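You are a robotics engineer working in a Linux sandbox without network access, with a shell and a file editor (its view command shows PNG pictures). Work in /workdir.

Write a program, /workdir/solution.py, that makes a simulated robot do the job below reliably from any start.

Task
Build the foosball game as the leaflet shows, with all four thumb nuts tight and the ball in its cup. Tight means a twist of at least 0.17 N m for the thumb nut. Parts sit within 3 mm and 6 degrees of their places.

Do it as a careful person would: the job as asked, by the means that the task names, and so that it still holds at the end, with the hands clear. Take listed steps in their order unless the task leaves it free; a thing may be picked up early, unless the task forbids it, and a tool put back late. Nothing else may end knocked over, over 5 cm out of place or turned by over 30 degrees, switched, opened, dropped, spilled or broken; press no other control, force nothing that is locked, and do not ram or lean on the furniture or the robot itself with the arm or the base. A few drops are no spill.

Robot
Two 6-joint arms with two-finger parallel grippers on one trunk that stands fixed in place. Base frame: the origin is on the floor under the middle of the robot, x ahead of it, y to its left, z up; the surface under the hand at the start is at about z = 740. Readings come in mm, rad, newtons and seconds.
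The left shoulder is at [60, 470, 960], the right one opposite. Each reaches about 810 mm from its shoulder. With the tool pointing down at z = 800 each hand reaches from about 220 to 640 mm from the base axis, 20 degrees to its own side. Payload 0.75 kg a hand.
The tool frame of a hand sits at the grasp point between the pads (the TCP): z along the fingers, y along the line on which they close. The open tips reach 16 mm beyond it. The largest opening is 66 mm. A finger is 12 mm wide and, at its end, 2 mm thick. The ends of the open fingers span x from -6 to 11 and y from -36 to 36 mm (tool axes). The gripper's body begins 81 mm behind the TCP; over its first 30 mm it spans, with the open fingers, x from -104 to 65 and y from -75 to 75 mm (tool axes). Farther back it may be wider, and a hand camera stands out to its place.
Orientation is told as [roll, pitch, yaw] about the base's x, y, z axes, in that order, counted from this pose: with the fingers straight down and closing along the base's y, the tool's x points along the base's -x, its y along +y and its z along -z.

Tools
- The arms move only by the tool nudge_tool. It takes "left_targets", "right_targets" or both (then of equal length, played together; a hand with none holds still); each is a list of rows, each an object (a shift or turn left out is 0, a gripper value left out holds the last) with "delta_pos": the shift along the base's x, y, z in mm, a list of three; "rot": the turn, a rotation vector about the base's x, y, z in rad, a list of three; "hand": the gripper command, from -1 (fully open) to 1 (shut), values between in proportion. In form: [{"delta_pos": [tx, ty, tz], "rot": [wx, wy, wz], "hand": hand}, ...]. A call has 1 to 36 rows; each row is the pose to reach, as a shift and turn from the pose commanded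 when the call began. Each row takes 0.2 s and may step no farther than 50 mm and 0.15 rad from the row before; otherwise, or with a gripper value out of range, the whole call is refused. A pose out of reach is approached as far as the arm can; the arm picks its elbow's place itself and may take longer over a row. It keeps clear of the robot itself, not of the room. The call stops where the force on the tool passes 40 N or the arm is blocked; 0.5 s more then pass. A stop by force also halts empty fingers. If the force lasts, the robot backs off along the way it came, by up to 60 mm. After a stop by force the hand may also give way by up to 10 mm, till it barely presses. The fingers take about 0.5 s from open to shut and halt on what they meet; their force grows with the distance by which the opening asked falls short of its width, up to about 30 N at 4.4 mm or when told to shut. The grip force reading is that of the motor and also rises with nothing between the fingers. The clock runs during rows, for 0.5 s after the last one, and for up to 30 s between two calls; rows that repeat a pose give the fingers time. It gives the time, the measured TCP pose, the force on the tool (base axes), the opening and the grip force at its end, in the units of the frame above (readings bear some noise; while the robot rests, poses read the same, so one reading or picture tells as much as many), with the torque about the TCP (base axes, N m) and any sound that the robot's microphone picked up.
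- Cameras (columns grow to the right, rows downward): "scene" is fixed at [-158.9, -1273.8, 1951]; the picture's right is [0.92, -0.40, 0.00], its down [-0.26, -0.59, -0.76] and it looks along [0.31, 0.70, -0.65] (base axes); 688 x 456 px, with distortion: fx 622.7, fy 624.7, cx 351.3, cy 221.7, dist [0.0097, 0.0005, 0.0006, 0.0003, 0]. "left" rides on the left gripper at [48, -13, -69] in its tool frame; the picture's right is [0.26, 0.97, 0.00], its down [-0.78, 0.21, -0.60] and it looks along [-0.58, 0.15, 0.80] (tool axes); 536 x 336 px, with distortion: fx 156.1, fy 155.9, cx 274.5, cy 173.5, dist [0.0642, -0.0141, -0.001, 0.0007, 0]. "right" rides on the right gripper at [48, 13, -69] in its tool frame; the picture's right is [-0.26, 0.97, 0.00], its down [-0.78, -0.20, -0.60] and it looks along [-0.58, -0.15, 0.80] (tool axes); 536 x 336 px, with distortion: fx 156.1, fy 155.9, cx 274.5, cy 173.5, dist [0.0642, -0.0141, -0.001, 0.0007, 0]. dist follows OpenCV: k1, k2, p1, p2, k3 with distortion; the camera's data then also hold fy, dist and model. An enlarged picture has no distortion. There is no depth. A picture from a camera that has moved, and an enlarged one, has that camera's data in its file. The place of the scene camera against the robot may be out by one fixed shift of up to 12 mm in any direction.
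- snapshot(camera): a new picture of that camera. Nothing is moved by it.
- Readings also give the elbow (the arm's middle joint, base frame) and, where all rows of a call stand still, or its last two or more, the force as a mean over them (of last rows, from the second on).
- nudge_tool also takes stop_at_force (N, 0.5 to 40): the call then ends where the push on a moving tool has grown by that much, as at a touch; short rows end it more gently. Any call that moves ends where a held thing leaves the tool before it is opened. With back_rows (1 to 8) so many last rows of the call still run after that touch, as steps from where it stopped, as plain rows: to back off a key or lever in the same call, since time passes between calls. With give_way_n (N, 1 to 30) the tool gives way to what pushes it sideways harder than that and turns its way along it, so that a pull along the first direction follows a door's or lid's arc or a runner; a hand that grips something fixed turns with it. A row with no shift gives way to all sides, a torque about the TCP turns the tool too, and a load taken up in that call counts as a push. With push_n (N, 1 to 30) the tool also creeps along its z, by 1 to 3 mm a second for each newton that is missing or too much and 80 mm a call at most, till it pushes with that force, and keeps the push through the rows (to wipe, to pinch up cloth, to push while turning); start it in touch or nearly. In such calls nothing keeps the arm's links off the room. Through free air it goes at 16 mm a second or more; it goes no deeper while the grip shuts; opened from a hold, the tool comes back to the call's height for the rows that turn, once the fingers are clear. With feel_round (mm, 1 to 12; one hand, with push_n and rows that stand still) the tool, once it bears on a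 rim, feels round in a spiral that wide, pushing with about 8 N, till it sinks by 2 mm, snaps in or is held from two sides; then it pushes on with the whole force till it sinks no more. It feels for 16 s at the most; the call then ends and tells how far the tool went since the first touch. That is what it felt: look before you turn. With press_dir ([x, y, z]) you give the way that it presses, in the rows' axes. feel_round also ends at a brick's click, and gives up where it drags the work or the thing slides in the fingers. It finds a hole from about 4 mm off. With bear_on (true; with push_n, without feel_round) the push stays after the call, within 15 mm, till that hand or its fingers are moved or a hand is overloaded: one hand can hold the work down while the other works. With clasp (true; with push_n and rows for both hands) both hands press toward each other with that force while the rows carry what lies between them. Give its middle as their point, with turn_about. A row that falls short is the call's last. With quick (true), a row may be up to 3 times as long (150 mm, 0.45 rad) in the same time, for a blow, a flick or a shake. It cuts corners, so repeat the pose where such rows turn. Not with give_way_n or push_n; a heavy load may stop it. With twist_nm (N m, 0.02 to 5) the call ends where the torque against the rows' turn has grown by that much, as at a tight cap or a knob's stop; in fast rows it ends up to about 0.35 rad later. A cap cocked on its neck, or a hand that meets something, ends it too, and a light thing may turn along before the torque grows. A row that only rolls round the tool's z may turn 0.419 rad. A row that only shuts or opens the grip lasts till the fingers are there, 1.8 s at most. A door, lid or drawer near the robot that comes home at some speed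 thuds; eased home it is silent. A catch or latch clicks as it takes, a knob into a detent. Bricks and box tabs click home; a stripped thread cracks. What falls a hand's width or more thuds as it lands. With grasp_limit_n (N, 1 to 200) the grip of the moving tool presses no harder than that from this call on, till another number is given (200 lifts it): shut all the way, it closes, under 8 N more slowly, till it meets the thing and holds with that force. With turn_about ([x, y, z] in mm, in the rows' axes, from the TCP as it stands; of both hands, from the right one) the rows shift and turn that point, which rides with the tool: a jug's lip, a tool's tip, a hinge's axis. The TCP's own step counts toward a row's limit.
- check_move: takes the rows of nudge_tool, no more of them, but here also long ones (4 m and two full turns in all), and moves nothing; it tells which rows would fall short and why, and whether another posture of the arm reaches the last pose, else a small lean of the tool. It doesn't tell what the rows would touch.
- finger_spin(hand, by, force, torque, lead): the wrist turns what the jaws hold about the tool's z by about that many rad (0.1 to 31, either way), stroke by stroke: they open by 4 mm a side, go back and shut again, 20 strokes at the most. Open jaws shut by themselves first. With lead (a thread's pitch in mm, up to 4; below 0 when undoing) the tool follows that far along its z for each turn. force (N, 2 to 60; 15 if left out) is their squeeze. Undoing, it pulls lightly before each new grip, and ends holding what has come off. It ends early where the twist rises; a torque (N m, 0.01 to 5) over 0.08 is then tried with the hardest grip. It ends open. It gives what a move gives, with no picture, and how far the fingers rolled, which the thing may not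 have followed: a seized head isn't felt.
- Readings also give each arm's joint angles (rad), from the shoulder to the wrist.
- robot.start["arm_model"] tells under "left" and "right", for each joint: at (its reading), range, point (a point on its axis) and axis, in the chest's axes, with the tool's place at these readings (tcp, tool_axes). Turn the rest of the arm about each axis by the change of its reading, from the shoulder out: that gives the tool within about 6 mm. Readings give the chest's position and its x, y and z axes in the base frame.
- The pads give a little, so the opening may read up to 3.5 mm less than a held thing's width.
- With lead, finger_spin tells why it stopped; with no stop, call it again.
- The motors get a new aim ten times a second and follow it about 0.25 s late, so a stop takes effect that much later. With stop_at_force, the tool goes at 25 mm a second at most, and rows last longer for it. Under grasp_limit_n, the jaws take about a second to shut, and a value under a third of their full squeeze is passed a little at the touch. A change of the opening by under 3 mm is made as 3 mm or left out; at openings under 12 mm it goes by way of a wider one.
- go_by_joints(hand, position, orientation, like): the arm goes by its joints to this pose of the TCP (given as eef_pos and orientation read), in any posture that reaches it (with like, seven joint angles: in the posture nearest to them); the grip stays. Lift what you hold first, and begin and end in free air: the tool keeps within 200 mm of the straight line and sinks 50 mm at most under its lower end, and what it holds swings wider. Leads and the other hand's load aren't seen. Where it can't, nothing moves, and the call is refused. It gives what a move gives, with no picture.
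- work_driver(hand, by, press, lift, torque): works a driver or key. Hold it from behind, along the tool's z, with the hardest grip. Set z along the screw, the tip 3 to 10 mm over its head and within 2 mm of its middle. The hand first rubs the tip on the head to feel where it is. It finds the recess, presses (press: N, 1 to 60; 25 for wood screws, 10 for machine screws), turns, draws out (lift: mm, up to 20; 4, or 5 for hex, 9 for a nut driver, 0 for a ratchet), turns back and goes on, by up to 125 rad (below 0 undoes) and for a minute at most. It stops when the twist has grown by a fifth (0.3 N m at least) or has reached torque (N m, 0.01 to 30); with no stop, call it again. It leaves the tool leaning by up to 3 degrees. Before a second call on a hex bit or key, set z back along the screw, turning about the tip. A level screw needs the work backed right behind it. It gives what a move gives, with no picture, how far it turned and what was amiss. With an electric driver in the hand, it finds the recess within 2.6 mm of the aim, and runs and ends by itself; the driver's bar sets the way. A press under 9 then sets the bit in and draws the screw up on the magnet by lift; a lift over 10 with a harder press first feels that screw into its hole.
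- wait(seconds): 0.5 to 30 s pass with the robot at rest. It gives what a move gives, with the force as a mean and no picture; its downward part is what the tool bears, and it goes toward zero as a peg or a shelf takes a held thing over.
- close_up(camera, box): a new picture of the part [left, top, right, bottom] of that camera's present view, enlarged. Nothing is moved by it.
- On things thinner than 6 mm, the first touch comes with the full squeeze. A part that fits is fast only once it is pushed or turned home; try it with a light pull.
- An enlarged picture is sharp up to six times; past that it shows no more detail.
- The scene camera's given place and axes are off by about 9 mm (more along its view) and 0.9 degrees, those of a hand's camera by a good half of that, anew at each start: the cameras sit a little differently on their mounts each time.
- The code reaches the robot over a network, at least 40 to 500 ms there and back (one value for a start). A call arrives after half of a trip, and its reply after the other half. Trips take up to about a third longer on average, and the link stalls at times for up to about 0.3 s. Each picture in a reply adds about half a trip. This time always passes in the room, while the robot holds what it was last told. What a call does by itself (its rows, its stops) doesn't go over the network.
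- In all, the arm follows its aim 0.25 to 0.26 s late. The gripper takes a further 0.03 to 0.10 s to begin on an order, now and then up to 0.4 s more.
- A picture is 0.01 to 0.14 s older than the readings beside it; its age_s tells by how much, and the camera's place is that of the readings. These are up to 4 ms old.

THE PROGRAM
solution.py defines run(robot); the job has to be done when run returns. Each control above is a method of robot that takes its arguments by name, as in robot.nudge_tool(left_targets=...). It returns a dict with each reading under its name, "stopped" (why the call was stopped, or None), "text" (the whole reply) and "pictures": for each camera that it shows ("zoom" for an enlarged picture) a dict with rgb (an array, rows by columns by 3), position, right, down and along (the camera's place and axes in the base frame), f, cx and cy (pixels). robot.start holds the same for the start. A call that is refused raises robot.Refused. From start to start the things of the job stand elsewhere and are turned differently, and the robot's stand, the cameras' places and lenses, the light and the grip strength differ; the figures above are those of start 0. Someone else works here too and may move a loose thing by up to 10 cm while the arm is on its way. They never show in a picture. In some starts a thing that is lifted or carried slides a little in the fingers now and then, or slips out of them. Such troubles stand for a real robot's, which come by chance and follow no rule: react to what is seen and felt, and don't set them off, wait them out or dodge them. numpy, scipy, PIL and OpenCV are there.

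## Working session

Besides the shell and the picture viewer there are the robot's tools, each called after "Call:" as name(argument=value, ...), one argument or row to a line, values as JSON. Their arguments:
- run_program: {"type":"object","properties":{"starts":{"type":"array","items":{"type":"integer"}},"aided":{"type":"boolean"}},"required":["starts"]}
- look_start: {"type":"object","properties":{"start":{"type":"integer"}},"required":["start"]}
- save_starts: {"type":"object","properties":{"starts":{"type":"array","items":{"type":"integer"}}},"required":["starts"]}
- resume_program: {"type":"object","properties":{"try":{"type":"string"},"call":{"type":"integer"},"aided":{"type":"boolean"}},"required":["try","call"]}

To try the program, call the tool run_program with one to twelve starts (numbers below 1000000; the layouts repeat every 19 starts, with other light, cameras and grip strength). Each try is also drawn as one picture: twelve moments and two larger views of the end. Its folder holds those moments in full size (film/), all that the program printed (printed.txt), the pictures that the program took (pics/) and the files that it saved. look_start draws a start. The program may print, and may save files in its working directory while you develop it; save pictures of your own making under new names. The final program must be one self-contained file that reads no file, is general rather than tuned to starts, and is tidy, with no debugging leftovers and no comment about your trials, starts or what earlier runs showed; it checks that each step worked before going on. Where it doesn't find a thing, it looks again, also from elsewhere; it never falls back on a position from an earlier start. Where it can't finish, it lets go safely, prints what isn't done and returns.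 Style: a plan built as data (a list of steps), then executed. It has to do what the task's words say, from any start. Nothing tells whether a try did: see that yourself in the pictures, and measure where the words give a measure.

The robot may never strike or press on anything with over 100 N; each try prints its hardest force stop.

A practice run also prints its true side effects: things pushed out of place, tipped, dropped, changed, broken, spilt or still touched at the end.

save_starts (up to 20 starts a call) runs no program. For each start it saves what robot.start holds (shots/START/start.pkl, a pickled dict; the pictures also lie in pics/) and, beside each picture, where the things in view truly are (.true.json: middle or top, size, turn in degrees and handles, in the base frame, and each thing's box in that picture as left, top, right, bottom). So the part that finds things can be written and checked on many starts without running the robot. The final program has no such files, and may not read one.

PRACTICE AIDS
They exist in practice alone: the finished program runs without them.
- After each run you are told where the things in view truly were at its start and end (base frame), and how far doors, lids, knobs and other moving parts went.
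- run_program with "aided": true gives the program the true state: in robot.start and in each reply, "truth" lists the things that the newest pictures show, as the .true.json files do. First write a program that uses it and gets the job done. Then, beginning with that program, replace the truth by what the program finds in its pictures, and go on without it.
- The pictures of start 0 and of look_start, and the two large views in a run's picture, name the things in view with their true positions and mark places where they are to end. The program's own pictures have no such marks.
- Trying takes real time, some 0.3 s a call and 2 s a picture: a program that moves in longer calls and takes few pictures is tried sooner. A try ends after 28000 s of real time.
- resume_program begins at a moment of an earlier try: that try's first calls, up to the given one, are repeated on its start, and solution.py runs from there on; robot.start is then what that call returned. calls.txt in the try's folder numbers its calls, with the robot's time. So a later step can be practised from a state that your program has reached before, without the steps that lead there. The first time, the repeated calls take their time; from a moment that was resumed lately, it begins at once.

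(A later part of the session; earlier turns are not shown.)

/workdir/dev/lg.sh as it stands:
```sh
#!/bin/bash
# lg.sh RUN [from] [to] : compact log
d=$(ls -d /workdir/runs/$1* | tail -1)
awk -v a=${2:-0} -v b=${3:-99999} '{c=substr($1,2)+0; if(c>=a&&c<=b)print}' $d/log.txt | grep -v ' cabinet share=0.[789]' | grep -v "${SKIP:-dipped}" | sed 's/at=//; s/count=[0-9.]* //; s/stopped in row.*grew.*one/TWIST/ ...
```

```bash
cd /workdir; SKIP=zzz W=170 dev/lg.sh 035 905 935; cat src/h_arm.py src/m_scout.py
```

```text
c907 t1370 #64 thumb nut s=0.71 (463.2,62.8,837.1|-0 t1)
c908 t1373 dipped miss=[ 0.2 0.17 0.02 -0.63 -0.07 -1.21] joints=[-0.06 0.23 -0.2 0.02 0.24 -0.08] side=[1, 1, 1, 1, -1, 1] bias=[ 0.05 -0.05 1.69 1.24 -1.45 1.42]
c909 t1375 dipped miss=[ 0.14 0.02 0.02 -0.33 0.03 -1.3 ] joints=[-0.05 0.1 0.05 0.08 -0.04 -0.08] side=[1, 1, 1, 1, -1, 1] bias=[ 0.07 -0.14 1.77 1.23 -1.55 1.45]
c910 t1377 dipped miss=[ 0.05 0.23 0.02 -0.23 0.24 -0.42] joints=[ 0.05 0.14 -0.18 -0.13 0.24 0.04] side=[1, 1, 1, 1, -1, 1] bias=[ 0.09 -0.18 1.75 1.2 -1.53 1.48]
c911 t1378 nut height=3.99 miss=[ 0.09 0.12 0.02 -0.03 0.34 -0.61] opening=22.60
c912 t1382 stroke stopped=None angle=2.79 moment=[0.42, -0.01, 0.0]
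c917 t1387 #66 thumb nut s=0.72 (462.1,64.3,835.5|0 t1)
c918 t1390 dipped miss=[-0.07 -0.03 0.12 -0.39 0.28 -0.17] joints=[ 0. -0.23 0.47 -0.03 -0.31 -0.12] side=[1, 1, 1, 1, -1, 1] bias=[ 0.07 -0.23 1.82 1.25 -1.63 1.47]
c919 t1391 nut height=2.98 miss=[-0.02 -0.13 -0.05 -0.09 0.28 -0.66] opening=21.70
c920 t1395 stroke stopped=None angle=2.79 moment=[-0.23, -0.37, -0.01]
c925 t1400 #67 cabinet s=0.031 (394.2,-15.2,740.9|-1 t0)
c925 t1400 trouble text=the cabinet is not where it was
c930 t1410 #68 cabinet s=0.088 (392.6,-7.8,738.9|0 t0)
c932 t1413 #69 spot q=0.000
c934 t1419 #70 spot q=0.50 (486.3,-62.9,738.5|45 t3)


# ---------------------------------------------------------------- an arm with its camera

OPEN = 66.0
MIRROR = np.diag([1.0, -1.0, 1.0, 1.0])
DEAD_BAND = np.array([0.12, 0.15, 0.13, 0.17, 0.22, 0.16]) * DEG
DROOP, DRAG = 1.5 * DEG, 0.9 * DEG
ROW_SHIFT, ROW_TURN, CALL_ROWS = 48.0, 0.145, 36
DIP = 7.0
WORKING_POSTURE = np.array([0.0, -0.5, 1.0, 0.0, 1.1, 0.0])
ERROR_SIZES = np.r_[[0.3 * DEG] * 3, [1.5] * 3, [2 * DEG] * 6, [1.0 * DEG] * 3, [0.8 * DEG] * 3, [6.0, 6.0, 9.0]]


class Trouble(Exception):
    """Something did not go as planned; the step may be tried again."""


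class Arm:
    """Moves one hand in true coordinates.

    The readings are off by `errors`: a twist of the base, six joint offsets, the give of
    three joints under weight, and a twist of the camera on its mount.
    """

    def __init__(self, robot, side):
        self.robot, self.side, self.sign = robot, side, 1 if side == "left" else -1
        self.link = Linkage(robot.start["arm_model"][side], robot.start["chest position"])
        self.lens = {key: value for key, value in robot.start["pictures"][side].items() if key != "rgb"}
        self.blank = View(robot.start["pictures"][side])
        self.errors, self.error_doubt = np.zeros(len(ERROR_SIZES)), np.diag(ERROR_SIZES ** 2)
        self.slack, self.bias, self.tint = np.zeros(6), np.zeros(6), np.zeros(3)
        self.note(robot.start)
        self.aim = self.read.copy()
        self.given_mount = inverse(self.link.tool(self.read)) @ self.blank.pose

    def note(self, reply):
        side = self.side
        tool = pose(reply[f"{side}_eef_pos"], Rotation.from_euler("xyz", reply[f"{side}_orientation"]).as_matrix() @ DOWN)
        self.read = self.link.angles(tool) + self.slack
        self.opening, self.reply, self.just_read = float(reply[f"{side}_opening"]), reply, True
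        return reply

    # From readings to true poses and back.

    @property
    def base(self):
        shoulder = pose(self.link.shoulder)
        return moved(shoulder, self.errors[:6]) @ inverse(shoulder)

    @property
    def mount(self):
        return moved(self.given_mount, self.errors[15:])

    def offsets(self, read):
        give = np.zeros(6)
        give[[1, 2, 4]] = self.errors[12:15] * self.link.sag(read)[[1, 2, 4]]
        return self.errors[6:12] + give

    def tool_at(self, read):
        return self.base @ self.link.tool(read + self.offsets(read))

    @property
    def tool(self):
        return self.tool_at(self.read)

    def reading_for(self, tool):
        angles = self.link.angles(inverse(self.base) @ tool)
        return angles - self.offsets(angles - self.errors[6:12])

    def levers(self, read, point):
        """The twist that each error gives to something at this point that rides on the camera."""
        tool, axes, points = self.link.chain(read + self.offsets(read))
        base, tool = self.base, self.base @ tool

        def hinges(directions, through):
            return np.vstack([directions.T, np.cross(directions, point - through).T])

        def slides(directions):
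            return np.vstack([np.zeros((3, 3)), directions.T])

        joints = hinges(axes @ base[:3, :3].T, apply(base, points))
        return np.hstack([hinges(np.eye(3), self.link.shoulder), slides(np.eye(3)), joints,
                          (joints * self.link.sag(read))[:, [1, 2, 4]],
                          hinges(tool[:3, :3].T, (tool @ self.mount)[:3, 3]), slides(tool[:3, :3].T)])

    def doubt(self, point):
        """How far off something at this point may appear in the camera."""
        levers = self.levers(self.read, point)
        return levers @ self.error_doubt @ levers.T + spread(0.3, 1.2, about=self.tool[:3, 3] - point)

    # Pictures.

    def fingers(self, shape=FINGER_SHADOW):
        return [(shape, flip @ pose(EY * self.opening / 2)) for flip in (np.eye(4), MIRROR)]

    def look(self, points=None):
        """A view from the hand's camera, enlarged on these points."""
        if points is None:
            picture = self.robot.snapshot(camera=self.side)["pictures"][self.side]
        else:
            picture = self.robot.close_up(camera=self.side, box=self.frame(points))["pictures"]["zoom"]
        view = View(picture)
        read = self.link.angles(view.pose @ inverse(self.given_mount))
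        if self.just_read:
            self.slack = self.slack + read - self.read
        self.read, self.just_read = read, False
        view.read, view.pose, view.tint = read, self.tool @ self.mount, self.tint
        view.fingers = [(shape, inverse(self.mount) @ place) for shape, place in self.fingers()]
        return view

    def frame(self, points):
        """The box of the camera's picture that holds these points."""
        size = self.blank.size
        local = apply(inverse(self.tool @ self.mount), points)
        flat = np.clip(local[:, :2] / np.maximum(local[:, 2:], 15), -1.8, 1.8)
        squares = np.minimum((flat ** 2).sum(1, keepdims=True), 3)
        k1, k2 = np.asarray(self.lens.get("dist", (0, 0)))[:2]
        pixels = np.clip(flat * (1 + k1 * squares + k2 * squares ** 2) * self.blank.f + self.blank.centre, 0, size)
        low, high = pixels.min(0), pixels.max(0)
        half = size / 2 * np.clip(((high - low + 8) / size).max(), 1 / 6, 0.98)
        middle = np.clip((low + high) / 2, half, size - half)
        return [float(v) for v in (*(middle - half), *(middle + half))]

    # Moves.

    def lead(self, read, way):
        """How far the command has to run ahead of joints that move this way."""
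        sag = self.link.sag(read)
        return way * (DEAD_BAND + DRAG * np.abs(sag)) - DROOP * sag + self.bias

    def follow(self, path, opening=None, free=True, **options):
        """Leads the joints through these readings. In free air, what they miss corrects later commands."""
        track = np.vstack([self.read, path])
        ways = np.clip((track[1:] - track[np.maximum(np.arange(len(path)) - 2, 0)]) / (0.04 * DEG), -1, 1)
        self.command([read + self.lead(read, way) for read, way in zip(path, ways)], opening, **options)
        if free:
            self.bias -= np.where(np.abs(ways[-1]) == 1, 0.4, 0) * (self.read - path[-1])

    def rows(self, before, after):
        """Aims from one to another, in steps that are short enough for a row each."""
        step = difference(self.link.tool(after), self.link.tool(before))
        count = math.ceil(max(norm(step[:3]) / ROW_TURN, norm(step[3:]) / ROW_SHIFT))
        if count <= 1:
            return [after]
        marks = np.linspace(before, after, count + 1)
        return [row for pair in zip(marks, marks[1:]) for row in self.rows(*pair)]

    def nudge(self, targets, **options):
        try:
            return self.note(self.robot.nudge_tool(**{f"{self.side}_targets": targets}, **options))
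        except self.robot.Refused as refusal:
            raise Trouble(f"a move of the {self.side} arm was refused: {refusal}") from refusal

    def command(self, aims, opening=None, **options):
        rows = [row for pair in zip([self.aim] + aims, aims) for row in self.rows(*pair)]
        for first in range(0, len(rows), CALL_ROWS):
            chunk, origin = rows[first:first + CALL_ROWS], self.link.tool(self.aim)
            steps = [difference(self.link.tool(aim), origin) for aim in chunk]
            targets = [{"delta_pos": step[3:].tolist(), "rot": step[:3].tolist()} for step in steps]
            if opening is not None:
                targets[0]["hand"] = float(np.clip(1 - 2 * opening / OPEN, -1, 1))
            reply = self.nudge(targets, **options)
            self.aim = chunk[-1].copy()
            if reply["stopped"]:
                self.aim = self.read.copy()
                raise Trouble(f"the {self.side} arm was stopped: {reply['stopped']}")

    def line(self, start, end, step=40.0):
        """Readings along a straight line between two tool poses."""
        twist = difference(end, start)
        count = int(max(norm(twist[3:]) / step, norm(twist[:3]) / min(0.13, step * 0.01))) + 1
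        return [self.reading_for(moved(start, twist * (k + 1) / count)) for k in range(count)]

    def arc(self, start, end):
        """Readings along the way on which all joints turn evenly between two tool poses."""
        a, b = self.reading_for(start), self.reading_for(end)
        marks = [self.link.tool(a + (b - a) * share) for share in np.linspace(0, 1, 9)]
        steps = np.array([difference(p, q) for p, q in zip(marks[1:], marks)])
        count = int(8 * max(np.linalg.norm(steps[:, :3], axis=1).max() / 0.135,
                            np.linalg.norm(steps[:, 3:], axis=1).max() / 42)) + 1
        return [a + (b - a) * (k + 1) / count for k in range(count)]

    def glide(self, tool, step=40.0, **options):
        self.follow(self.line(self.tool, tool, step), **options)

    def grip(self, opening, **options):
        self.command([self.aim], opening, **options)

    def sweep(self, tool, **options):
        self.follow(self.arc(self.tool, tool), **options)

    def relax(self):
        """Takes the strain out of the joints, so that the hand won't spring when it lets go."""
        self.command([self.read + self.lead(self.read, 0)])

    def slope(self, tool, way):
        """How the readings change for each mm that the hand goes this way from a pose."""
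        return (self.reading_for(tool) - self.reading_for(shifted(tool, -5 * way))) / 5

    def dip(self, tool, way=-EZ):
        """Backs off and comes to a pose along `way`, with every joint from the same side each time.

        Friction then repeats itself, so what one dip misses corrects the next.
        """
        if norm(tool[:3, 3] - self.tool[:3, 3]) > 40 or turns_from(tool, self.tool) > 20 * DEG:
            raise Trouble(f"the {self.side} hand is not near its aim")
        goal, slope = self.reading_for(tool), self.slope(tool, way)
        side = np.where(slope > -0.01 * DEG, 1.0, -1.0)
        slant = side * np.maximum(np.abs(slope), 0.045 * DEG)
        back = DIP + (self.tool[:3, 3] - tool[:3, 3]) @ way
        stages = [(read, -side * (np.abs(slope) > 0.01 * DEG))
                  for read in self.line(self.tool, shifted(self.tool, -way * back), 8) * int(back > 0)]
        stages += [(goal - slant * DIP, -side)] * 2 + [(goal - slant * left, side) for left in (4.5, 2.5, 0.9, 0)]
        self.command([read + self.lead(read, ways) for read, ways in stages])
        record("dipped", None, miss=difference(self.tool, tool), joints=(self.read - goal) / DEG * [DEG, DEG, DEG, 1, 1, 1], side=side.astype(int).tolist(), bias=self.bias / DEG * [DEG, DEG, DEG, 1, 1, 1])
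        gain = np.interp(norm(self.tool[:3, 3] - tool[:3, 3]), (1.5, 4), (0.4, 0.75))
        self.bias -= gain * np.clip(self.read - goal, -DEG, DEG)

    def sink(self, depth, way=-EZ, step=1.7):
        """Goes on after a dip, or with a negative depth comes back, without looking at the readings."""
        origin = self.link.tool(self.aim)
        way = way @ self.base[:3, :3]
        depths = np.linspace(0, depth, math.ceil(abs(depth) / step) + 1)[1:]
        self.command([self.link.angles(shifted(origin, way * d)) for d in depths])

    def haul(self, tool):
        """Drags something to a pose in a few stages, each of which makes up for what the joints gave before."""
        start = self.tool
        for share in (0.5, 1, 1, 1):
            missing = self.reading_for(between(start, tool, share)) - self.read
            self.command([self.aim + missing * k / 3 for k in (1, 2, 3)])
            if norm(self.tool[:3, 3] - tool[:3, 3]) < 3:
                break

    def roll(self, angle, step, sink=0.0, **options):
        """Turns the wrist alone, in rows of `step`, while the hand sinks a little."""
        origin, count, targets = self.link.tool(self.aim), math.ceil(abs(angle) / step), []
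        for share in np.arange(1, count + 1) / count:
            end = shifted(origin @ flat_pose(0, 0, 0, angle * share), -EZ * sink * share)
            change = difference(end, origin)
            targets.append({"delta_pos": change[3:].tolist(), "rot": change[:3].tolist()})
        reply = self.nudge(targets, **options)
        self.aim = self.read.copy() if reply["stopped"] else self.link.angles(end)
        return reply

    # Reach.

    def room(self, tools):
        """How well one pose or an array of them can be reached, roughly in mm to spare."""
        return self.link.room(self.link.angles(inverse(self.base) @ tools) - self.offsets(WORKING_POSTURE))

    def within_reach(self, tool, pull=0.0):
        """The pose, drawn toward the shoulder by `pull` and as much more as its reach needs."""
        inward = unit((self.link.shoulder - self.link.wrist(tool)) * [1, 1, 0])
        while norm(self.link.wrist(shifted(tool, inward * pull)) - self.link.shoulder) > self.link.longest and pull < 400:
            pull += 2
        return shifted(tool, inward * pull)


# ---------------------------------------------------------------- getting about and looking

PARKING = np.array([250.0, 520.0, 1020.0])
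OVERVIEWS = ((500, 0), (500, 200), (500, -200), (620, 0), (380, 0))
TILES = (((-20, 0), (-20, 180), (-20, 330), (-20, 480)),
         ((-170, 130), (130, 130), (130, 360), (-170, 360), (-20, 630)))
ALL_LEVELS = (0, 14, 28, 55, 85)


def patch_at(point, half_x, half_y):
    return np.asarray(point, float) + block((-half_x, -half_y, 0), (half_x, half_y, 0))


def near_edge(views, table):
    """The table's edge toward the robot: the innermost long straight edge before all that stands on it."""
    feet = np.vstack([thing.corners() for thing in [table.cabinet] + table.fixtures])
    ys = table.cabinet.pose[1, 3] + np.arange(-440, 441, 20)
    lines = grid(np.arange(STAND_FRONT - 30, 480, 3), np.arange(-0.14, 0.141, 0.014))
    lines = lines[(feet[:, 0] - lines[:, :1] - lines[:, 1:] * feet[:, 1]).min(1) > 14]
    if not len(lines):
        return feet[:, 0].min(), 0.0
    points = np.stack(np.broadcast_arrays(lines[:, :1] + lines[:, 1:] * ys, ys, TABLE), -1)
    steps, counts = 0.0, 6.0
    for view in views:
        before, after = (view.project(points + EX * side)[0] for side in (-6, 6))
        seen = view.shows(before) & view.shows(after)
        steps = steps + (np.tanh((view.sample(after) - view.sample(before)) / 0.3) * seen[..., None]).sum(1)
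        counts = counts + seen.sum(1)
    scores = np.linalg.norm(steps, axis=1) / counts
    middles = lines @ (1, ys.mean())
    inner = middles[scores >= max(0.6 * scores.max(), min(0.25, scores.max()))].max()
    best = np.argmax(scores * (np.abs(middles - inner) < 14))
    record("edge", None, line=lines[best], score=scores[best], top=scores.max())
    return tuple(lines[best]) if scores[best] > 0.2 else (feet[:, 0].min(), 0.0)


def mesh_of(view, place, side):
    """How much fine pattern a view shows on the wide face of a goal at x = 16 * side."""
    face = grid([15.0 * side], np.arange(-18, 18, 0.4), np.arange(12, 34, 0.4))
    shown = view.sample(view.project(apply(place, face))[0].reshape(90, -1, 2))[..., 2]
    return float(np.median(np.abs(cv2.GaussianBlur(shown, (0, 0), 1.0) - cv2.GaussianBlur(shown, (0, 0), 4.0))))


class Scout:
    """Moves the arms through free air, and keeps the list of what is on the table true by looking."""

    def __init__(self, robot):
        self.arms = [Arm(robot, side) for side in ("left", "right")]
        self.table, self.parked = Table(flat_pose(*OVERVIEWS[0], TABLE)), set()

    def park(self, arm):
        if arm not in self.parked:
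            arm.follow(route(arm, pose(PARKING * (1, arm.sign, 1), DOWN), self.table.relief()))
            self.parked.add(arm)

    def go(self, arm, goal, load=None, opening=None):
        """Brings a hand to a pose over all that stands about, once the other hand is out of the way."""
        self.park(self.arms[1 - self.arms.index(arm)])
        self.parked.discard(arm)
        bulk = () if load is None else [apply(load.hold, load.thing.kind.bulk)]
        arm.follow(route(arm, goal, self.table.relief(load and load.thing), *bulk), opening)

    def face(self, points, distance, arms=None, directions=None, without=()):
        """Turns a camera on these points, from above unless directions are given; tells whose it is, or None."""
        target, relief = points.mean(0), self.table.relief()
        for arm in arms or sorted(self.arms, key=lambda a: norm(a.link.shoulder - target) + 80 * (a in self.parked)):
            outward = unit((target - arm.link.shoulder) * (1, 1, 0))
            slants = [outward * math.sin(angle * DEG) - EZ * math.cos(angle * DEG) for angle in range(0, 60, 11)]
            tool = viewpoint(arm, points, distance, slants if directions is None else directions, relief,
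                             self.table.bodies(*without) if without else ())
            if tool is not None:
                self.go(arm, tool, opening=OPEN)
                return arm
        return None

    # The cabinet.

    def spot_cabinet(self):
        """Finds the cabinet without knowing where it is."""
        for x, y in [self.table.cabinet.pose[:2, 3], *OVERVIEWS]:
            area = patch_at((x, y, TABLE + 30), 220, 220)
            arm = self.face(area, 400)
            if arm:
                view = arm.look(area)
                quality, place = find(FRAME, [Colours(view)], [], (area.mean(0), 400), (0,))
                record("spot", view, [(CABINET, place)] * (place is not None), quality=quality)
                if quality > 0.42:
                    return self.table.move_cabinet(levelled(place, TABLE))
        raise Trouble("the cabinet is not to be seen")

    def sight_cabinet(self, arm, views, shift=3.0, load=None):
        """The cabinet's pose as this hand sees it; it may have moved by about `shift`."""
        table = self.table
        doubt = arm.doubt(table.cabinet.pose[:3, 3]) + spread((0, 0, shift / 2.5), (shift, shift, 0))
        found = fit(views, CABINET, table.cabinet.pose, doubt, table.bodies(table.cabinet))
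        record("cabinet", views, [(CABINET, found.pose)], share=found.share, count=found.count)
        if found.share < 0.42 or found.count < 30:
            raise Trouble("the cabinet is not where it was")
        table.move_cabinet(levelled(found.pose, TABLE))
        return found.pose

    def locate_cabinet(self):
        """Looks at the cabinet from above, and for it if it has been moved."""
        for shift in (8.0, 15.0):
            arm = self.face(self.table.cabinet.corners(), 290)
            try:
                if arm:
                    return self.sight_cabinet(arm, [arm.look(self.table.cabinet.corners(15))], shift)
            except Trouble:
                pass
            self.spot_cabinet()
        raise Trouble("the cabinet is not to be seen")

    def calibrate(self):
        for _ in range(3):
            self.spot_cabinet()
            calibration = Calibration(self.arms, self.table.cabinet.pose)
            for arm in sorted(self.arms, key=lambda a: a in self.parked):
                self.go(arm, calibration.stance(arm, *STANCES[0]))
                if not calibration.measure(arm):
                    break
            else:
                return self.table.move_cabinet(calibration.cabinet)
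        raise Trouble("the cameras could not be calibrated")

    # The loose things.

    def survey(self, kinds):
        """Finds a loose thing of each of these kinds, and all that stands about."""
        table, views, wide, missing = self.table, [], [], list(kinds)
        centre, found = table.cabinet.pose[:3, 3] + EZ * 5, []
        for tiles in TILES:
            for arm in sorted(self.arms, key=lambda a: a in self.parked):
                for x, y in tiles:
                    area = patch_at(centre + (x, arm.sign * y, 0), 260, 140)
                    if self.face(area, 430, [arm]):
                        views.append(arm.look(area))
                        record("tile", views[-1])
                        if y < 200:
                            wide.append(arm.look())
            if not table.fixtures:
                quality, place = find(LEAFLET, [Colours(view) for view in wide], [table.cabinet.body], (centre + EX * 300, 330))
                record("found", None, kind=LEAFLET.name, quality=quality, pose=place)
                table.fixtures = [Thing(LEAFLET, place)] if quality > 0.35 else []
            colours = [Colours(view, table.masks()) for view in views]
            for c, thing in itertools.product(colours, table.assembly + found):
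                c.claim(*thing.body)
            for thing in find_all(missing, colours, table.bodies(*table.loose) + [t.body for t in found], (centre, 700)):
                found.append(thing)
                missing.remove(thing.kind)
            table.loose = list(found)
            if not missing:
                break
        if not any(thing.kind in (RACK, TRAY) for thing in table.fixtures):
            self.find_boards(colours)
            table.edge = near_edge(wide, table)

    def find_boards(self, colours):
        """Finds the rack under the rods and the tray under the other parts."""
        table = self.table
        for kind in (RACK, TRAY):
            on_it = [t.middle for t in table.loose if (t.kind in RODS.values()) == (kind is RACK)]
            quality, place = find(kind, colours, table.bodies(), (np.median(on_it or [table.cabinet.middle], axis=0), 160))
            record("found", None, kind=kind.name, quality=quality, pose=place)
            table.fixtures += [Thing(kind, place)] if quality > 0.25 else []

    def refit(self, views, thing, doubt):
        """Fits a thing anew where the views show it well enough; tells how well."""
        found = fit(views, thing.kind.shape, thing.pose, doubt, self.table.bodies(thing))
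        record(thing.kind.name, views, [(thing.kind.shape, found.pose)], share=found.share, count=found.count)
        if found.share > 0.5 and found.count > 12:
            thing.pose = found.pose
        return found.share * (found.count > 12)

    def recognise(self, view, thing, radius, sure):
        """Fits a loose thing anew and, unless that is `sure`, looks for it within a radius; tells whether it shows."""
        table, kind, known = self.table, thing.kind, self.table.bodies(thing)
        colours = Colours(view, table.masks())
        for other in table.assembly + table.loose:
            if other is not thing and other.kind.key == kind.key:
                colours.claim(*other.body)
        quality, place = judge(kind, [colours], thing.pose, loose_doubt(kind, thing.pose, 6, 5, view.eye), known)
        quality *= in_sight([colours], kind, place) > 0.7
        record("kept", view, [(kind.shape, place)], kind=kind, quality=quality)
        if quality < sure:
            quality, place = max((quality + 0.03, place), find(kind, [colours], known, (thing.middle, radius), ALL_LEVELS),
                                 key=lambda offer: offer[0])
            record("refound", view, [(kind.shape, place)], kind=kind, quality=quality)
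        if quality > 0.57:
            thing.pose = place
            thing.pose = shifted(place, (view.eye - thing.middle) * table.sunken(thing) / (view.eye[2] - thing.middle[2]))
        return quality > 0.57

    def inspect(self, thing):
        """Takes a near look at a loose thing and its neighbours, and looks for it if it has been moved."""
        table, kind = self.table, thing.kind
        for margin in (35, 150):
            area = thing.corners(margin) * (1, 1, 0) + EZ * thing.middle[2]
            arm = self.face(area, np.clip(110 + 0.7 * kind.shape.reach + 1.3 * margin, 170, 360), without=[thing])
            if not arm:
                continue
            view = arm.look(area)
            if self.recognise(view, thing, kind.shape.reach + margin, 0.8):
                for other in table.loose:
                    if other is not thing and view.shows(view.project(other.corners())[0], 0).all():
                        self.recognise(view, other, other.kind.shape.reach + 10, 0.68)
                return self.orient_goal(thing) if kind is GOAL else None
        table.loose.remove(thing)
        raise Trouble(f"the {kind.name} is not where it was")

    def orient_goal(self, goal):
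        """From above a goal looks the same both ways round: its wide faces tell which one has the net."""
        meshes = {}
        for side in SIDES:
            face = apply(goal.pose, grid([16.0 * side], (-22, 22), (14, 46)))
            directions = [turn(EZ * aside * DEG) @ goal.pose[:3, :3] @ (-side * math.sin(angle * DEG), 0, -math.cos(angle * DEG))
                          for angle in (42, 32, 55) for aside in (0, -25, 25)]
            arm = self.face(face, 170, directions=directions, without=[goal])
            if arm:
                view = arm.look(goal.corners(12))
                self.refit([view], goal, loose_doubt(GOAL, goal.pose, 2, 2.5, view.eye))
                meshes[side] = mesh_of(view, goal.pose, side)
                record("mesh", view, [goal.body], side=side, mesh=meshes[side])
        if meshes.get(-1, 0.01) > meshes.get(1, 0.01):
            goal.pose = goal.pose @ spins(2)[1]
```

```bash
cd /workdir; cat src/d_kinds.py src/j_table.py src/k_legs.py
```

```text
class Kind:
    """What is known of one sort of thing.

    key: the colour that gives it away. rests: the directions in it that may point up.
    twins: in how many turns about z it is the same. grips: point, closing line, width, cost.
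    gates: on its way down to its place, at which height which points must be how well aimed.
    marks: points of which the camera should see one while the thing is held.
    rolls: by how much it may be turned about x when it is put in its place.
    play: how far off along x, y and z it may seem when it is in its place.
    square: it is large and stands level on the table, about square to the robot.
    """

    def __init__(self, name, shape, key, count=1, rests=(EZ,), twins=1, grips=(), gates=(), marks=(),
                 rolls=(0,), play=2.3, square=False):
        self.name, self.shape, self.key, self.count, self.square = name, shape, MATERIAL[key], count, square
        self.rests, self.twins, self.play = unit(rests), spins(twins), play
        self.grips, self.gates, self.marks = grips, gates, marks
        self.bulk = grid(*(np.linspace(a, b, int((b - a) / 20) + 2) for a, b in zip(shape.low, shape.high)))
        self.rolls = np.array([pose(rotation=turn(EX * roll * DEG)) for roll in rolls])

    def resting(self, up):
        """Its pose on a level at height 0 with this direction up."""
        rotation = swing(up, EZ)
        return pose(-EZ * (self.shape.corners @ rotation[2]).min(), rotation)


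class Thing:
    """One thing on the table, at the pose where it was last seen."""

    def __init__(self, kind, place):
        self.kind, self.pose = kind, place

    @property
    def body(self):
        return self.kind.shape, self.pose

    @property
    def middle(self):
        return apply(self.pose, self.kind.shape.middle)

    def corners(self, margin=0.0):
        return apply(self.pose, block(self.kind.shape.low - margin, self.kind.shape.high + margin))


def rod_kind(colour, role):
    men = (0,) if role == "keeper" else (-34, 34)
    places = (-40, -30, -20, 22) if role == "keeper" else (-14, -5, 5, 14)
    grips = [(EX * x, turn(EX * roll * DEG) @ EY, 7, 0.015 * abs(x + 20)) for x in places for roll in range(0, 180, 15)]
    return Kind(f"{colour} {role} rod", rod_shape(colour, men), colour, rests=(EZ, EY, -EY), grips=grips,
                gates=[(11.3, [(s * 79, 0, 0, 1, 3.0) for s in SIDES])], rolls=range(-30, 31, 15), play=(2.3, 4, 4))


def bar_kind(colour):
    grips = [((x, 0, 7), EY, 16, 0.02 * abs(x)) for x in range(-24, 25, 12)] + [((0, 0, 12), EZ, 24.5, 1.0)]
    return Kind(f"{colour} score bar", bar_shape(colour), colour, rests=(EZ, (0, 1, 0.2)), twins=2, grips=grips,
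                gates=[(9.0, [(s * 43, 0, 1, 1, 1.5) for s in SIDES])])


GOAL = Kind("goal", goal_shape(), "white", 2, (EZ, EY, EX),
            grips=[((x, 0, 44), EY, 54, 0.02 * abs(x)) for x in (-8, 0, 5, 9)]
            + [((0, y, 46), EX, 32, 0.5 + 0.02 * abs(y)) for y in (-12, 0, 12)],
            gates=[(57.0, [(-11, 0, 0, 1, 0.8), (-16, 0, 0, 1, 0.8)]),
                   (8.6, [(16, s * 27, 1, 0, 0.9) for s in SIDES] + [(16, 0, 0, 1, 0.7)])])
RODS = {(colour, role): rod_kind(colour, role) for colour in ("red", "blue") for role in ("keeper", "forward")}
RAIL = Kind("rail", rail_shape(), "rail", 2, twins=2,
            grips=[((x, 0, 7), EY, 18, 0.0005 * x * x) for x in range(-52, 53, 13)],
            marks=[(s * STUD[0], 0, RAIL_HEIGHT) for s in SIDES],
            gates=[(21.0, [(s * STUD[0], 0, 1, 1, 1.2) for s in SIDES])])
NUT = Kind("thumb nut", nut_shape(), "black", 4, (EZ, (0.74, 0, 0.67), EX, -EZ), 24,
           grips=[(EZ * 10.4, EY, 24, 0.0)], gates=[(3.0, [(0, 0, 1, 1, 0.85)])])
BARS = {colour: bar_kind(colour) for colour in ("red", "blue")}
BALL = Kind("ball", Shape([sphere("yellow", (0, 0, 0), BALL_RADIUS)]), "yellow", twins=24, grips=[((0, 0, 0), EY, 18, 0.0)])
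FRAME = Kind("cabinet", CABINET, "pitch")
LEAFLET = Kind("leaflet", leaflet_shape(), "white", square=True)
TRAY = Kind("tray", tray_shape(), "board", square=True)
RACK = Kind("rack", rack_shape(), "board", square=True)
PARTS = [RAIL, *BARS.values(), *RODS.values(), GOAL, NUT, BALL]
PIN = Kind("pin", Shape([cylinder("steel", EZ * -9, EZ * 0, 2.8)]), "steel", twins=24, grips=[(EZ * -2.5, EY, 5.5, 0.0)])
PINS = np.array([(s * x, t * y, z) for x, y, z in ((*STUD, STUD_TOP), (141, 43, PIN_TOP)) for s in SIDES for t in SIDES])


# ---------------------------------------------------------------- the plan

class Step:
    """Puts a thing in its seat, given in the cabinet's frame. Steps of one stage may go in any order.

    The thing is let go `above` its seat; a screwed thing is then turned down and tightened.
    """

    def __init__(self, stage, title, kind, seat, above=0.0, screwed=False):
        self.stage, self.title, self.kind, self.above, self.screwed = stage, title, kind, above, screwed
        self.seat = flat_pose(*seat[:3], seat[3] * DEG)
        self.release = shifted(self.seat, EZ * above)


PLAN = [
    Step(1, "goal at the red end", GOAL, (-151.8, 0, POCKET_FLOOR, 180)),
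    Step(1, "goal at the blue end", GOAL, (151.8, 0, POCKET_FLOOR, 0)),
    Step(2, "red keeper rod", RODS["red", "keeper"], (-105, 0, ROD_LEVEL, 90)),
    Step(2, "red forward rod", RODS["red", "forward"], (35, 0, ROD_LEVEL, 90)),
    Step(3, "blue keeper rod", RODS["blue", "keeper"], (105, 0, ROD_LEVEL, -90)),
    Step(3, "blue forward rod", RODS["blue", "forward"], (-35, 0, ROD_LEVEL, -90)),
    Step(4, "rail on the cup's side", RAIL, (0, -STUD[1], WALL_TOP, 0)),
    Step(4, "rail on the plain side", RAIL, (0, STUD[1], WALL_TOP, 0)),
    Step(5, "nut at the red end, cup's side", NUT, (-STUD[0], -STUD[1], RAIL_TOP, 0), above=6.0, screwed=True),
    Step(5, "nut at the blue end, cup's side", NUT, (STUD[0], -STUD[1], RAIL_TOP, 0), above=6.0, screwed=True),
    Step(5, "nut at the red end, plain side", NUT, (-STUD[0], STUD[1], RAIL_TOP, 0), above=6.0, screwed=True),
    Step(5, "nut at the blue end, plain side", NUT, (STUD[0], STUD[1], RAIL_TOP, 0), above=6.0, screwed=True),
    Step(6, "red score bar", BARS["red"], (-141, 0, WALL_TOP, 90)),
    Step(6, "blue score bar", BARS["blue"], (141, 0, WALL_TOP, 90)),
    Step(7, "ball in its cup", BALL, (0, -98.3, CUP_FLOOR + BALL_RADIUS, 0), above=5.0),
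]


# ---------------------------------------------------------------- what stands where

CELL, MAP_ORIGIN, MAP_SIZE = 2.0, np.array([60.0, -800.0]), np.array([480, 800])
MARGINS = (0, 2, 4, 8, 16)
STAND_FRONT, STAND_TOP = 175.0, 825.0


@functools.lru_cache(maxsize=80)
def stamp(shape, packed_pose):
    """The cells of the map under a body, and its heights there."""
    place = np.frombuffer(packed_pose).reshape(4, 4)
    corners = (apply(place, shape.corners)[:, :2] - MAP_ORIGIN) / CELL
    low = np.clip(corners.min(0).astype(int), 0, MAP_SIZE - 1)
    high = np.clip(corners.max(0).astype(int) + 2, low + 1, MAP_SIZE)
    heights = from_above(shape, place, grid(*map(np.arange, low, high)) * CELL + MAP_ORIGIN)[0]
    return tuple(map(slice, low, high)), heights.reshape(high - low).astype(np.float32)


class Relief:
    """The height of the highest thing over each spot; in further layers, within the MARGINS of it."""

    def __init__(self, bodies, edge=(0.0, 0.0)):
        heights = np.full(MAP_SIZE, TABLE, np.float32)
        xs, ys = (low + CELL * np.arange(size) for low, size in zip(MAP_ORIGIN, MAP_SIZE))
        heights[xs[:, None] < edge[0] + edge[1] * ys] = 0
        heights[xs < STAND_FRONT] = STAND_TOP
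        for shape, place in bodies:
            cells, tops = stamp(shape, place.tobytes())
            heights[cells] = np.maximum(heights[cells], tops)
        discs = (cv2.getStructuringElement(cv2.MORPH_ELLIPSE, (2 * int(margin / CELL) + 1,) * 2) for margin in MARGINS)
        self.layers = [cv2.dilate(heights, disc) for disc in discs]

    def under(self, points, margin=0):
        x, y = np.moveaxis(np.clip((points[..., :2] - MAP_ORIGIN) / CELL + 0.5, 0, MAP_SIZE - 1).astype(int), -1, 0)
        return self.layers[MARGINS.index(margin)][x, y]

    def gap(self, points, margin=0):
        """How high the lowest of each set of points is over what lies under it."""
        return (points[..., 2] - self.under(points, margin)).min(-1)


class Table:
    """All that is known to be on the table, and its near edge: x at y = 0, and its slope."""

    def __init__(self, cabinet):
        self.cabinet, self.edge = Thing(FRAME, cabinet), (STAND_FRONT, 0.0)
        self.fixtures, self.loose, self.seated = [], [], {}

    @property
    def assembly(self):
        return [self.cabinet, *self.seated.values()]

    def bodies(self, *without):
        return [thing.body for thing in self.assembly + self.fixtures + self.loose if thing not in without]

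    def masks(self):
        """The leaflet's pictures must not be taken for parts."""
        return [thing.body for thing in self.fixtures if thing.kind is LEAFLET]

    def relief(self, *without):
        return Relief(self.bodies(*without), self.edge)

    def sunken(self, thing):
        """How deep a thing seems to be in the table or the tray, where it cannot be."""
        corners = apply(thing.pose, thing.kind.shape.corners)
        lowest = corners[corners[:, 2] < corners[:, 2].min() + 1.5]
        ground = min(np.median(self.relief(*self.loose).under(lowest)), TABLE + BOARD)
        return max(0.0, ground - lowest[:, 2].min())

    def inside(self):
        """The loose things that lie in or on the cabinet."""
        local = inverse(self.cabinet.pose)
        return [t for t in self.loose if (np.abs(apply(local, t.middle) - (0, 0, 100)) < (147, 85, 75)).all()]

    def move_cabinet(self, place):
        change = place @ np.linalg.inv(self.cabinet.pose)
        for thing in self.assembly + self.inside():
            thing.pose = change @ thing.pose


# ---------------------------------------------------------------- the gripper's bulk

def finger_points():
    """Points on both shut fingers, tips first."""
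    points = []
    for z in (16, 12, 7, 0, -8, -18, -30, -44, -60, -76):
        share = min((16 - z) / 60, 1)
        xs = np.linspace(-2.5 - 20 * share, 8 + 14 * share, 3 + int(3 * share))
        points += [(x, s * (0.1 + y), z) for x in xs for y in (4.7 * share, 1.7 + 23.3 * share) for s in SIDES]
    return np.array(points)


FINGER_POINTS, TIP_POINTS = finger_points(), 12
BODY_POINTS = np.vstack([
    grid(np.linspace(-25, 25, 4), np.linspace(-75, 75, 10), [-75]), grid((38, 52, 66), (-36, -12, 12, 36), (-65, -92)),
    grid(np.linspace(-110, -50, 5), (-25, 0, 25), [-89]), grid([-110], (-25, 0, 25), (-112, -135)),
    grid((-40, 0, 40), (-40, 0, 40), (-135, -180, -230))])
PAD, CAMERA = np.array([2.7, 0.0, 16.0]), np.array([48.0, 0.0, -69.0])


def carried(tools, points):
    """Points in the tool's frame (one set, or a set for each), at each of these tool poses."""
    return points @ np.swapaxes(tools[..., :3, :3], -1, -2) + tools[..., None, :3, 3]


def opened(openings):
    return FINGER_POINTS + np.sign(FINGER_POINTS * EY) * np.asarray(openings, float)[..., None, None] / 2


def snags(relief, tools, openings):
    """What it costs that the gripper comes near other things at these poses; inf where it would strike them."""
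    fingers = carried(tools, opened(openings))
    cost = sum(price * (relief.gap(fingers, margin) < 0.3) for margin, price in ((0, 8), (2, 1.8), (4, 0.6), (8, 0.25)))
    strikes = (relief.gap(fingers[:, :TIP_POINTS]) < 0.3) | (relief.gap(fingers) < -14)
    return np.where(strikes | (relief.gap(carried(tools, BODY_POINTS), 8) < 2), np.inf, cost)


def route(arm, goal, relief, load=np.zeros((0, 3))):
    """Readings along a way to a tool pose: straight up, across no higher than needed, and straight down."""
    start, bulk = arm.tool, np.vstack([opened(OPEN)[::3], opened(0)[:TIP_POINTS], BODY_POINTS, load])

    def column(tool, level, pull):
        heights = np.linspace(0, max(0.0, level - tool[2, 3]), int(max(0.0, level - tool[2, 3]) / 25) + 2)
        return [arm.within_reach(shifted(tool, EZ * h), pull * (h == heights[-1])) for h in heights[1:]]

    for pull, rise in itertools.product((0, 90), range(0, 260, 25)):
        level = min(start[2, 3], goal[2, 3]) + rise
        up, down = column(start, level, pull), column(goal, level, pull)
        across = arm.arc(up[-1], down[-1])
        tools = [up[-1]] + [arm.tool_at(read) for read in across]
        tools = np.array(tools + [between(a, b, 0.5) for a, b in zip(tools, tools[1:])])
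        if relief.gap(carried(tools, bulk), 16).min() > 16:
            return [arm.reading_for(tool) for tool in up] + across + [arm.reading_for(tool) for tool in down[-2::-1] + [goal]]
    raise Trouble(f"there is no free way for the {arm.side} arm")


def viewpoint(arm, points, distance, directions, relief, bodies=()):
    """The best tool pose from which the camera sees these points along one of the directions, or None.

    Earlier directions are preferred. The fingers hide the lower part of the picture.
    """
    target, best = points.mean(0), (np.inf, None)
    for rank, direction in enumerate(unit(directions)):
        eye = target - distance * direction
        rays = unit(points - eye)
        hidden = (cast(bodies, eye, rays)[0] < np.linalg.norm(points - eye, axis=1) - 25).mean()
        cameras = pose(eye, swing(EZ, direction)) @ spins(24) @ pose(rotation=turn(-EX * 30 * DEG))
        tools = cameras @ inverse(arm.mount)
        x, y, z = np.moveaxis(rays @ cameras[:, :3, :3], -1, 0)
        missed = ((np.abs(x) > 1.6 * z) | (y < -1.07 * z) | (y > -0.2 * z)).mean(1)
        swung = np.abs(arm.link.angles(tools)[:, 5] - arm.read[5])
        costs = 0.1 * rank + 3 * missed + 3 * hidden + 0.02 * swung
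        bulk = carried(tools, np.vstack([opened(OPEN), BODY_POINTS]))
        costs[(arm.room(tools) < 4) | (relief.gap(bulk, 16) < 20)] = np.inf
        if costs.min() < best[0]:
            best = costs.min(), tools[costs.argmin()]
    return best[1]


# ---------------------------------------------------------------- choosing grasps

STEEPEST, STEEPEST_RIGHTING = 37 * DEG, 46 * DEG
RELAY_COST = 3.0


class Grasps:
    """Tool poses in a thing's frame, with the width between the fingers and a cost for each."""

    def __init__(self, tools, widths, costs):
        self.tools, self.widths, self.costs = np.array(tools), np.array(widths, float), np.array(costs, float)


@functools.lru_cache(maxsize=None)
def grasps_of(kind):
    rows = []
    for (point, line, width, cost), side, angle in itertools.product(kind.grips, SIDES, range(0, 360, 9)):
        upright = -unit(EZ - line * line[2]) if abs(line[2]) < 0.999 else EY
        fingers = turn(line * angle * DEG) @ upright
        rotation = np.column_stack([np.cross(side * line, fingers), side * line, fingers])
        if (kind.rests @ fingers).min() > -math.cos(STEEPEST_RIGHTING) and kind is not BALL:
            continue
        for beyond, extra in ((8.0, 0.0), (4.5, 0.3)):
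            tool = pose(point - rotation @ (PAD - EZ * beyond), rotation)
            points = apply(tool, np.vstack([opened(width + 3), BODY_POINTS]))
            if kind.shape.clearance(points, 2).min() > 0.5:
                x, _, z = (apply(inverse(tool), np.reshape(kind.marks, (-1, 3))) - CAMERA).T
                unseen = len(x) and not ((x < 0.08 * z) & (x > -0.45 * z)).any()
                rows.append((tool, width, cost + extra + 1.5 * unseen))
    return Grasps(*zip(*rows))


class Ends:
    """For each grasp, the best of some poses of a thing: its cost, the pose, and the opening to use there."""

    def __init__(self, arm, grasps, poses, costs, relief, wanted=True, steepest=STEEPEST):
        upright = -np.einsum("pk,gk->pg", poses[:, 2, :3], grasps.tools[:, :3, 2])
        place, grasp = np.nonzero((upright > math.cos(steepest)) & wanted)
        tools = poses[place] @ grasps.tools[grasp]
        cost = np.broadcast_to(costs, len(poses))[place] + 0.8 * (np.arccos(upright[place, grasp].clip(0, 1)) / (25 * DEG)) ** 2
        if arm:
            room = np.minimum(arm.room(tools), arm.room(pose(EZ * 30) @ tools) + 3)
            cost = np.where(room > 0, cost + np.maximum(0, 1 - room / 14), np.inf)
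        keep = np.isfinite(cost)
        place, grasp, tools, cost = place[keep], grasp[keep], tools[keep], cost[keep]
        openings = np.minimum(grasps.widths[grasp] + [[11.0], [5.0]], OPEN)
        near = np.array([snags(relief, tools, openings[0]), snags(relief, tools, openings[1]) + 0.7])
        cost, opening = cost + near.min(0), np.choose(near.argmin(0), openings)
        self.all = grasp, tools, cost
        order = np.argsort(-cost)
        self.cost, self.opening = np.full(len(grasps.tools), np.inf), np.zeros(len(grasps.tools))
        self.pose = np.zeros_like(grasps.tools)
        self.cost[grasp[order]], self.opening[grasp[order]], self.pose[grasp[order]] = cost[order], opening[order], poses[place[order]]

    @property
    def possible(self):
        return np.isfinite(self.cost)


class Leg:
    """One arm takes a thing with one grasp and puts it down: in its seat if `last`, else on the way."""

    def __init__(self, arm, thing, pick, drop, last, extra=0.0):
        grasps = grasps_of(thing.kind)
        costs = grasps.costs + pick.cost + drop.cost
        k = costs.argmin()
        self.arm, self.thing, self.last, self.cost = arm, thing, last, costs[k] + extra
        self.grasp, self.width = grasps.tools[k], grasps.widths[k]
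        self.start, self.end, self.openings = pick.pose[k], drop.pose[k], (pick.opening[k], drop.opening[k])


def seatings(kind, place):
    """The poses in which a thing may go into its seat, and their costs."""
    poses = (place @ kind.twins[:, None] @ kind.rolls).reshape(-1, 4, 4)
    return poses, 6 * (1 - poses[:, 2, 2])


@functools.lru_cache(maxsize=None)
def footprint(kind, rest):
    """Points under a resting thing: where it needs support, and where it needs room."""
    corners = apply(kind.resting(kind.rests[rest]), kind.shape.corners)[:, :2]
    low, high = corners.min(0), corners.max(0)
    middle, half = (low + high) / 2, (high - low) / 2
    return [np.pad(grid(*(np.linspace(m - h, m + h, int(h / 3) + 2) for m, h in zip(middle, size))), ((0, 0), (0, 1)))
            for size in (0.75 * half, half + 4)]


def spots(kind, rest, relief, preference, count):
    """Level places with room for a thing, the most preferred first, as poses of the support and costs."""
    places = grid(np.arange(200, 720, 7.0), np.arange(-560, 561, 7.0))
    chance = np.random.default_rng(0)
    places = places[np.argsort(preference(places) + chance.uniform(0, 45, len(places)))[:6000]]
    frames = spins(24)[chance.integers(24, size=len(places))]
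    frames[:, :2, 3] = places
    support, room = (carried(frames, points) for points in footprint(kind, rest))
    level, around = relief.under(support), relief.under(room, 2)
    frames[:, 2, 3] = level.max(1)
    good = (np.ptp(level, axis=1) < 1.5) & (around.max(1) < level.max(1) + 1.5) & (around.min(1) > TABLE - 5)
    good &= np.isin(np.rint((level.max(1) - TABLE) / 10), (0, 1, 3, 9))
    narrow = np.ptp(around, axis=1) > 3
    return list(zip(frames[good], 2.5 * narrow[good]))[:count]


def leanings(kind, rest, righting):
    """Poses in which a thing may be let go so that it comes to this rest, and their costs."""
    tilts = [np.zeros(3)] + [s * axis * angle * DEG for s in SIDES for axis in (EX, EY) for angle in (12, 24)] * righting
    poses = np.array([kind.resting(turn(tilt) @ kind.rests[rest]) for tilt in tilts])
    return (kind.twins[:, None] @ poses).reshape(-1, 4, 4), np.tile([norm(tilt) / (8 * DEG) for tilt in tilts], len(kind.twins))


def plan_leg(arms, thing, seat, relief, avoid=(), relays=True):
    """The cheapest next leg that brings a thing to its seat (a pose), or nearer to it; or None.

    Grasps like those in `avoid` have failed before.
    """
    kind, grasps = thing.kind, grasps_of(thing.kind)
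    righting = bool(thing.pose[2, 2] < 0.8)
    steepest = STEEPEST_RIGHTING if righting else STEEPEST
    picks = {arm: Ends(arm, grasps, thing.pose @ kind.twins, 0.0, relief, steepest=steepest) for arm in arms}
    for pick, failed in itertools.product(picks.values(), avoid):
        pick.cost += 2.0 * (np.abs(pick.pose @ grasps.tools - failed)[:, :3] < (0.3, 0.3, 0.3, 8)).all((1, 2))
    drops = {arm: Ends(arm, grasps, *seatings(kind, seat), relief) for arm in arms}
    legs = [Leg(arm, thing, picks[arm], drops[arm], True) for arm in arms]
    pairs = itertools.product((a for a in arms if picks[a].possible.any()), (a for a in arms if drops[a].possible.any()))
    for (first, second), rest in itertools.product(pairs, range(len(kind.rests))):
        if not relays or min(leg.cost for leg in legs) < RELAY_COST + 1.5:
            break
        if rest and kind.rests[rest][2] < thing.pose[2, 2] + 0.5:
            continue

        def preference(places):
            stretch = sum(np.maximum(np.linalg.norm(places - arm.link.shoulder[:2], axis=1) - 530, 0) for arm in (first, second))
            return stretch + 0.1 * np.linalg.norm(places - thing.middle[:2], axis=1)

        poses, costs = leanings(kind, rest, righting)
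        for spot, narrow in spots(kind, rest, relief, preference, 25 if righting else 70):
            drop = Ends(first, grasps, spot @ poses, costs, relief, picks[first].possible, steepest)
            if drop.possible.any():
                again = Ends(second, grasps, spot @ kind.resting(kind.rests[rest]) @ kind.twins, 0.0, relief, drops[second].possible)
                onward = min(Leg(second, thing, again, drops[second], True).cost, 10 + 3 * rest if righting else np.inf)
                legs.append(Leg(first, thing, picks[first], drop, False, RELAY_COST + narrow + onward))
    best = min(legs, key=lambda leg: leg.cost)
    return best if np.isfinite(best.cost) else None
```

```bash
cd /workdir; sed -n 917,930p runs/035_start3/calls.txt | cut -c1-260; python3 dev/show.py 035 66 67 0.8; ls runs/035_start3/ runs/035_start3/film; ls runs/035_start3/pics | tail -5
```

```text
917 1387.4 s close_up
918 1390.0 s nudge_tool
919 1391.0 s nudge_tool
920 1394.8 s nudge_tool
921 1395.6 s nudge_tool
922 1396.7 s nudge_tool
923 1400.1 s nudge_tool
924 1400.2 s close_up
925 1400.4 s close_up
926 1401.5 s nudge_tool
927 1402.3 s nudge_tool
928 1403.9 s nudge_tool
929 1410.1 s nudge_tool
930 1410.2 s close_up
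runs/035_start3/:
calls.txt
ck1018.pkl
ck1053.pkl
ck1111.pkl
ck692.pkl
ck838.pkl
film
film.png
log.txt
pics
printed.txt
rec
solution.py

runs/035_start3/film:
00_1059s.png
01_1115s.png
02_1174s.png
03_1236s.png
04_1303s.png
05_1373s.png
06_1373s.png
07_1445s.png
08_1522s.png
09_1607s.png
10_1693s.png
11_1744s.png
993_zoom.png
995_zoom.json
995_zoom.png
997_zoom.json
997_zoom.pngbash:  5567 Killed                     python3 dev/show.py 035 66 67 0.8
```

```bash
cd /workdir; cat dev/show.py; ls runs/035_start3/pics | head -3;  ls runs/035_start3/pics | grep -E '^(91[0-9]|92[0-9]|93[0-5])' | grep png; grep -E '^c(919|920|921|922|923|924) ' runs/035_start3/log.txt
```

```text
"""show.py RUN ids [scale]: draws recorded fits"""
import sys,glob; sys.path.insert(0,'/workdir/dev')
from harness import *
globals().update({k:v for k,v in F.__dict__.items() if not k.startswith('__')})
exec(open('/workdir/dev/draw.py').read())
def folder(run): return sorted(glob.glob('/workdir/runs/'+run+'*'))[-1]
def get(run,i):
    d=folder(run); r=undump(f'{d}/rec/i/{i}.pkl'); vs=[]
    for x in r['views']:
        A=x['pose'][:3,:3]; v=View(dict(rgb=cv2.imread(f"{d}/rec/{x['file']}")[...,::-1].copy(),f=x['f'],cx=x['centre'][0],cy=x['centre'][1],right=A[:,0],down=A[:,1],along=A[:,2],position=x['pose'][:3,3]))
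        v.fingers,v.tint=x['fingers'],x['tint']; vs.append(v)
    r['views']=vs; return r
if __name__=='__main__':
    ims=[];labels=[]
    for a in sys.argv[2].split(','):
        run=sys.argv[1]
        if ':' in a: run,a=a.split(':')
        only=a.endswith('n'); plain=a.endswith('p'); a=a.rstrip('np')
        for i in range(int(a.split('-')[0]),int(a.split('-')[-1])+1):
            r=get(run,i)
            for v in r['views'][:1 if only else 9]:
                ims.append(draw(v,[] if plain else r['bodies'])); labels.append('%d %s '%(i,r['tag'])+' '.join(fmt(x) for x in r['info'].values()))
    sc=float(sys.argv[3]) if len(sys.argv)>3 else 0.75
    mont(ims,cols=max(1,min(len(ims),int(1650/536/sc))),scale=sc,labels=labels)
1000_zoom.json
1000_zoom.png
1002_zoom.json
910_zoom.png
911_zoom.png
913_zoom.png
914_zoom.png
916_zoom.png
917_zoom.png
922_zoom.png
923_zoom.png
926_zoom.png
927_zoom.png
930_zoom.png
931_zoom.png
934_zoom.png
935_zoom.png
c919 t1391 nut height=2.98 miss=[-0.02 -0.13 -0.05 -0.09  0.28 -0.66] opening=21.70
c920 t1395 stroke stopped=None angle=2.79 moment=[-0.23, -0.37, -0.01]
```

```bash
cd /workdir; python3 - <<'E'
import cv2,numpy as np
ims=[cv2.imread(f'runs/035_start3/pics/{n}_zoom.png') for n in (913,914,916,917,922,923)]
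ims=[cv2.resize(i,(536,336)) for i in ims]
cv2.imwrite('/tmp/m.png',np.vstack([np.hstack(ims[0::2]),np.hstack(ims[1::2])]))
E
ls runs/035_start3/pics | sort -n | grep png | tr '\n' ' ' | cut -c1-900; cat runs/035_start3/pics/922_zoom.json | head -40 | tr -d ' \n'
```

```text
752_zoom.png 754_zoom.png 760_zoom.png 761_zoom.png 763_zoom.png 764_zoom.png 766_zoom.png 767_zoom.png 771_zoom.png 772_zoom.png 775_zoom.png 776_zoom.png 782_zoom.png 783_zoom.png 786_zoom.png 787_zoom.png 795_zoom.png 796_zoom.png 802_zoom.png 803_zoom.png 806_zoom.png 807_zoom.png 809_zoom.png 810_zoom.png 819_zoom.png 824_zoom.png 825_zoom.png 835_zoom.png 836_zoom.png 842_zoom.png 843_zoom.png 850_zoom.png 851_zoom.png 859_zoom.png 860_zoom.png 866_zoom.png 867_zoom.png 875_zoom.png 876_zoom.png 885_zoom.png 886_zoom.png 902_zoom.png 904_zoom.png 910_zoom.png 911_zoom.png 913_zoom.png 914_zoom.png 916_zoom.png 917_zoom.png 922_zoom.png 923_zoom.png 926_zoom.png 927_zoom.png 930_zoom.png 931_zoom.png 934_zoom.png 935_zoom.png 941_zoom.png 942_zoom.png 945_zoom.png 946_zoom.png 948_zoom.png 949_zoom.png 959_zoom.png 960_zoom.png 968_zoom.png 969_zoom.png 979_zoom.png 980_zoom.png 987
{"position":[373.9,1.6,894.9],"right":[-0.5508,0.8305,0.082],"down":[0.4554,0.2168,0.8635],"along":[0.6994,0.513,-0.4976],"f":339.4,"cx":245.3,"cy":272.4,"age_s":0.096}
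```

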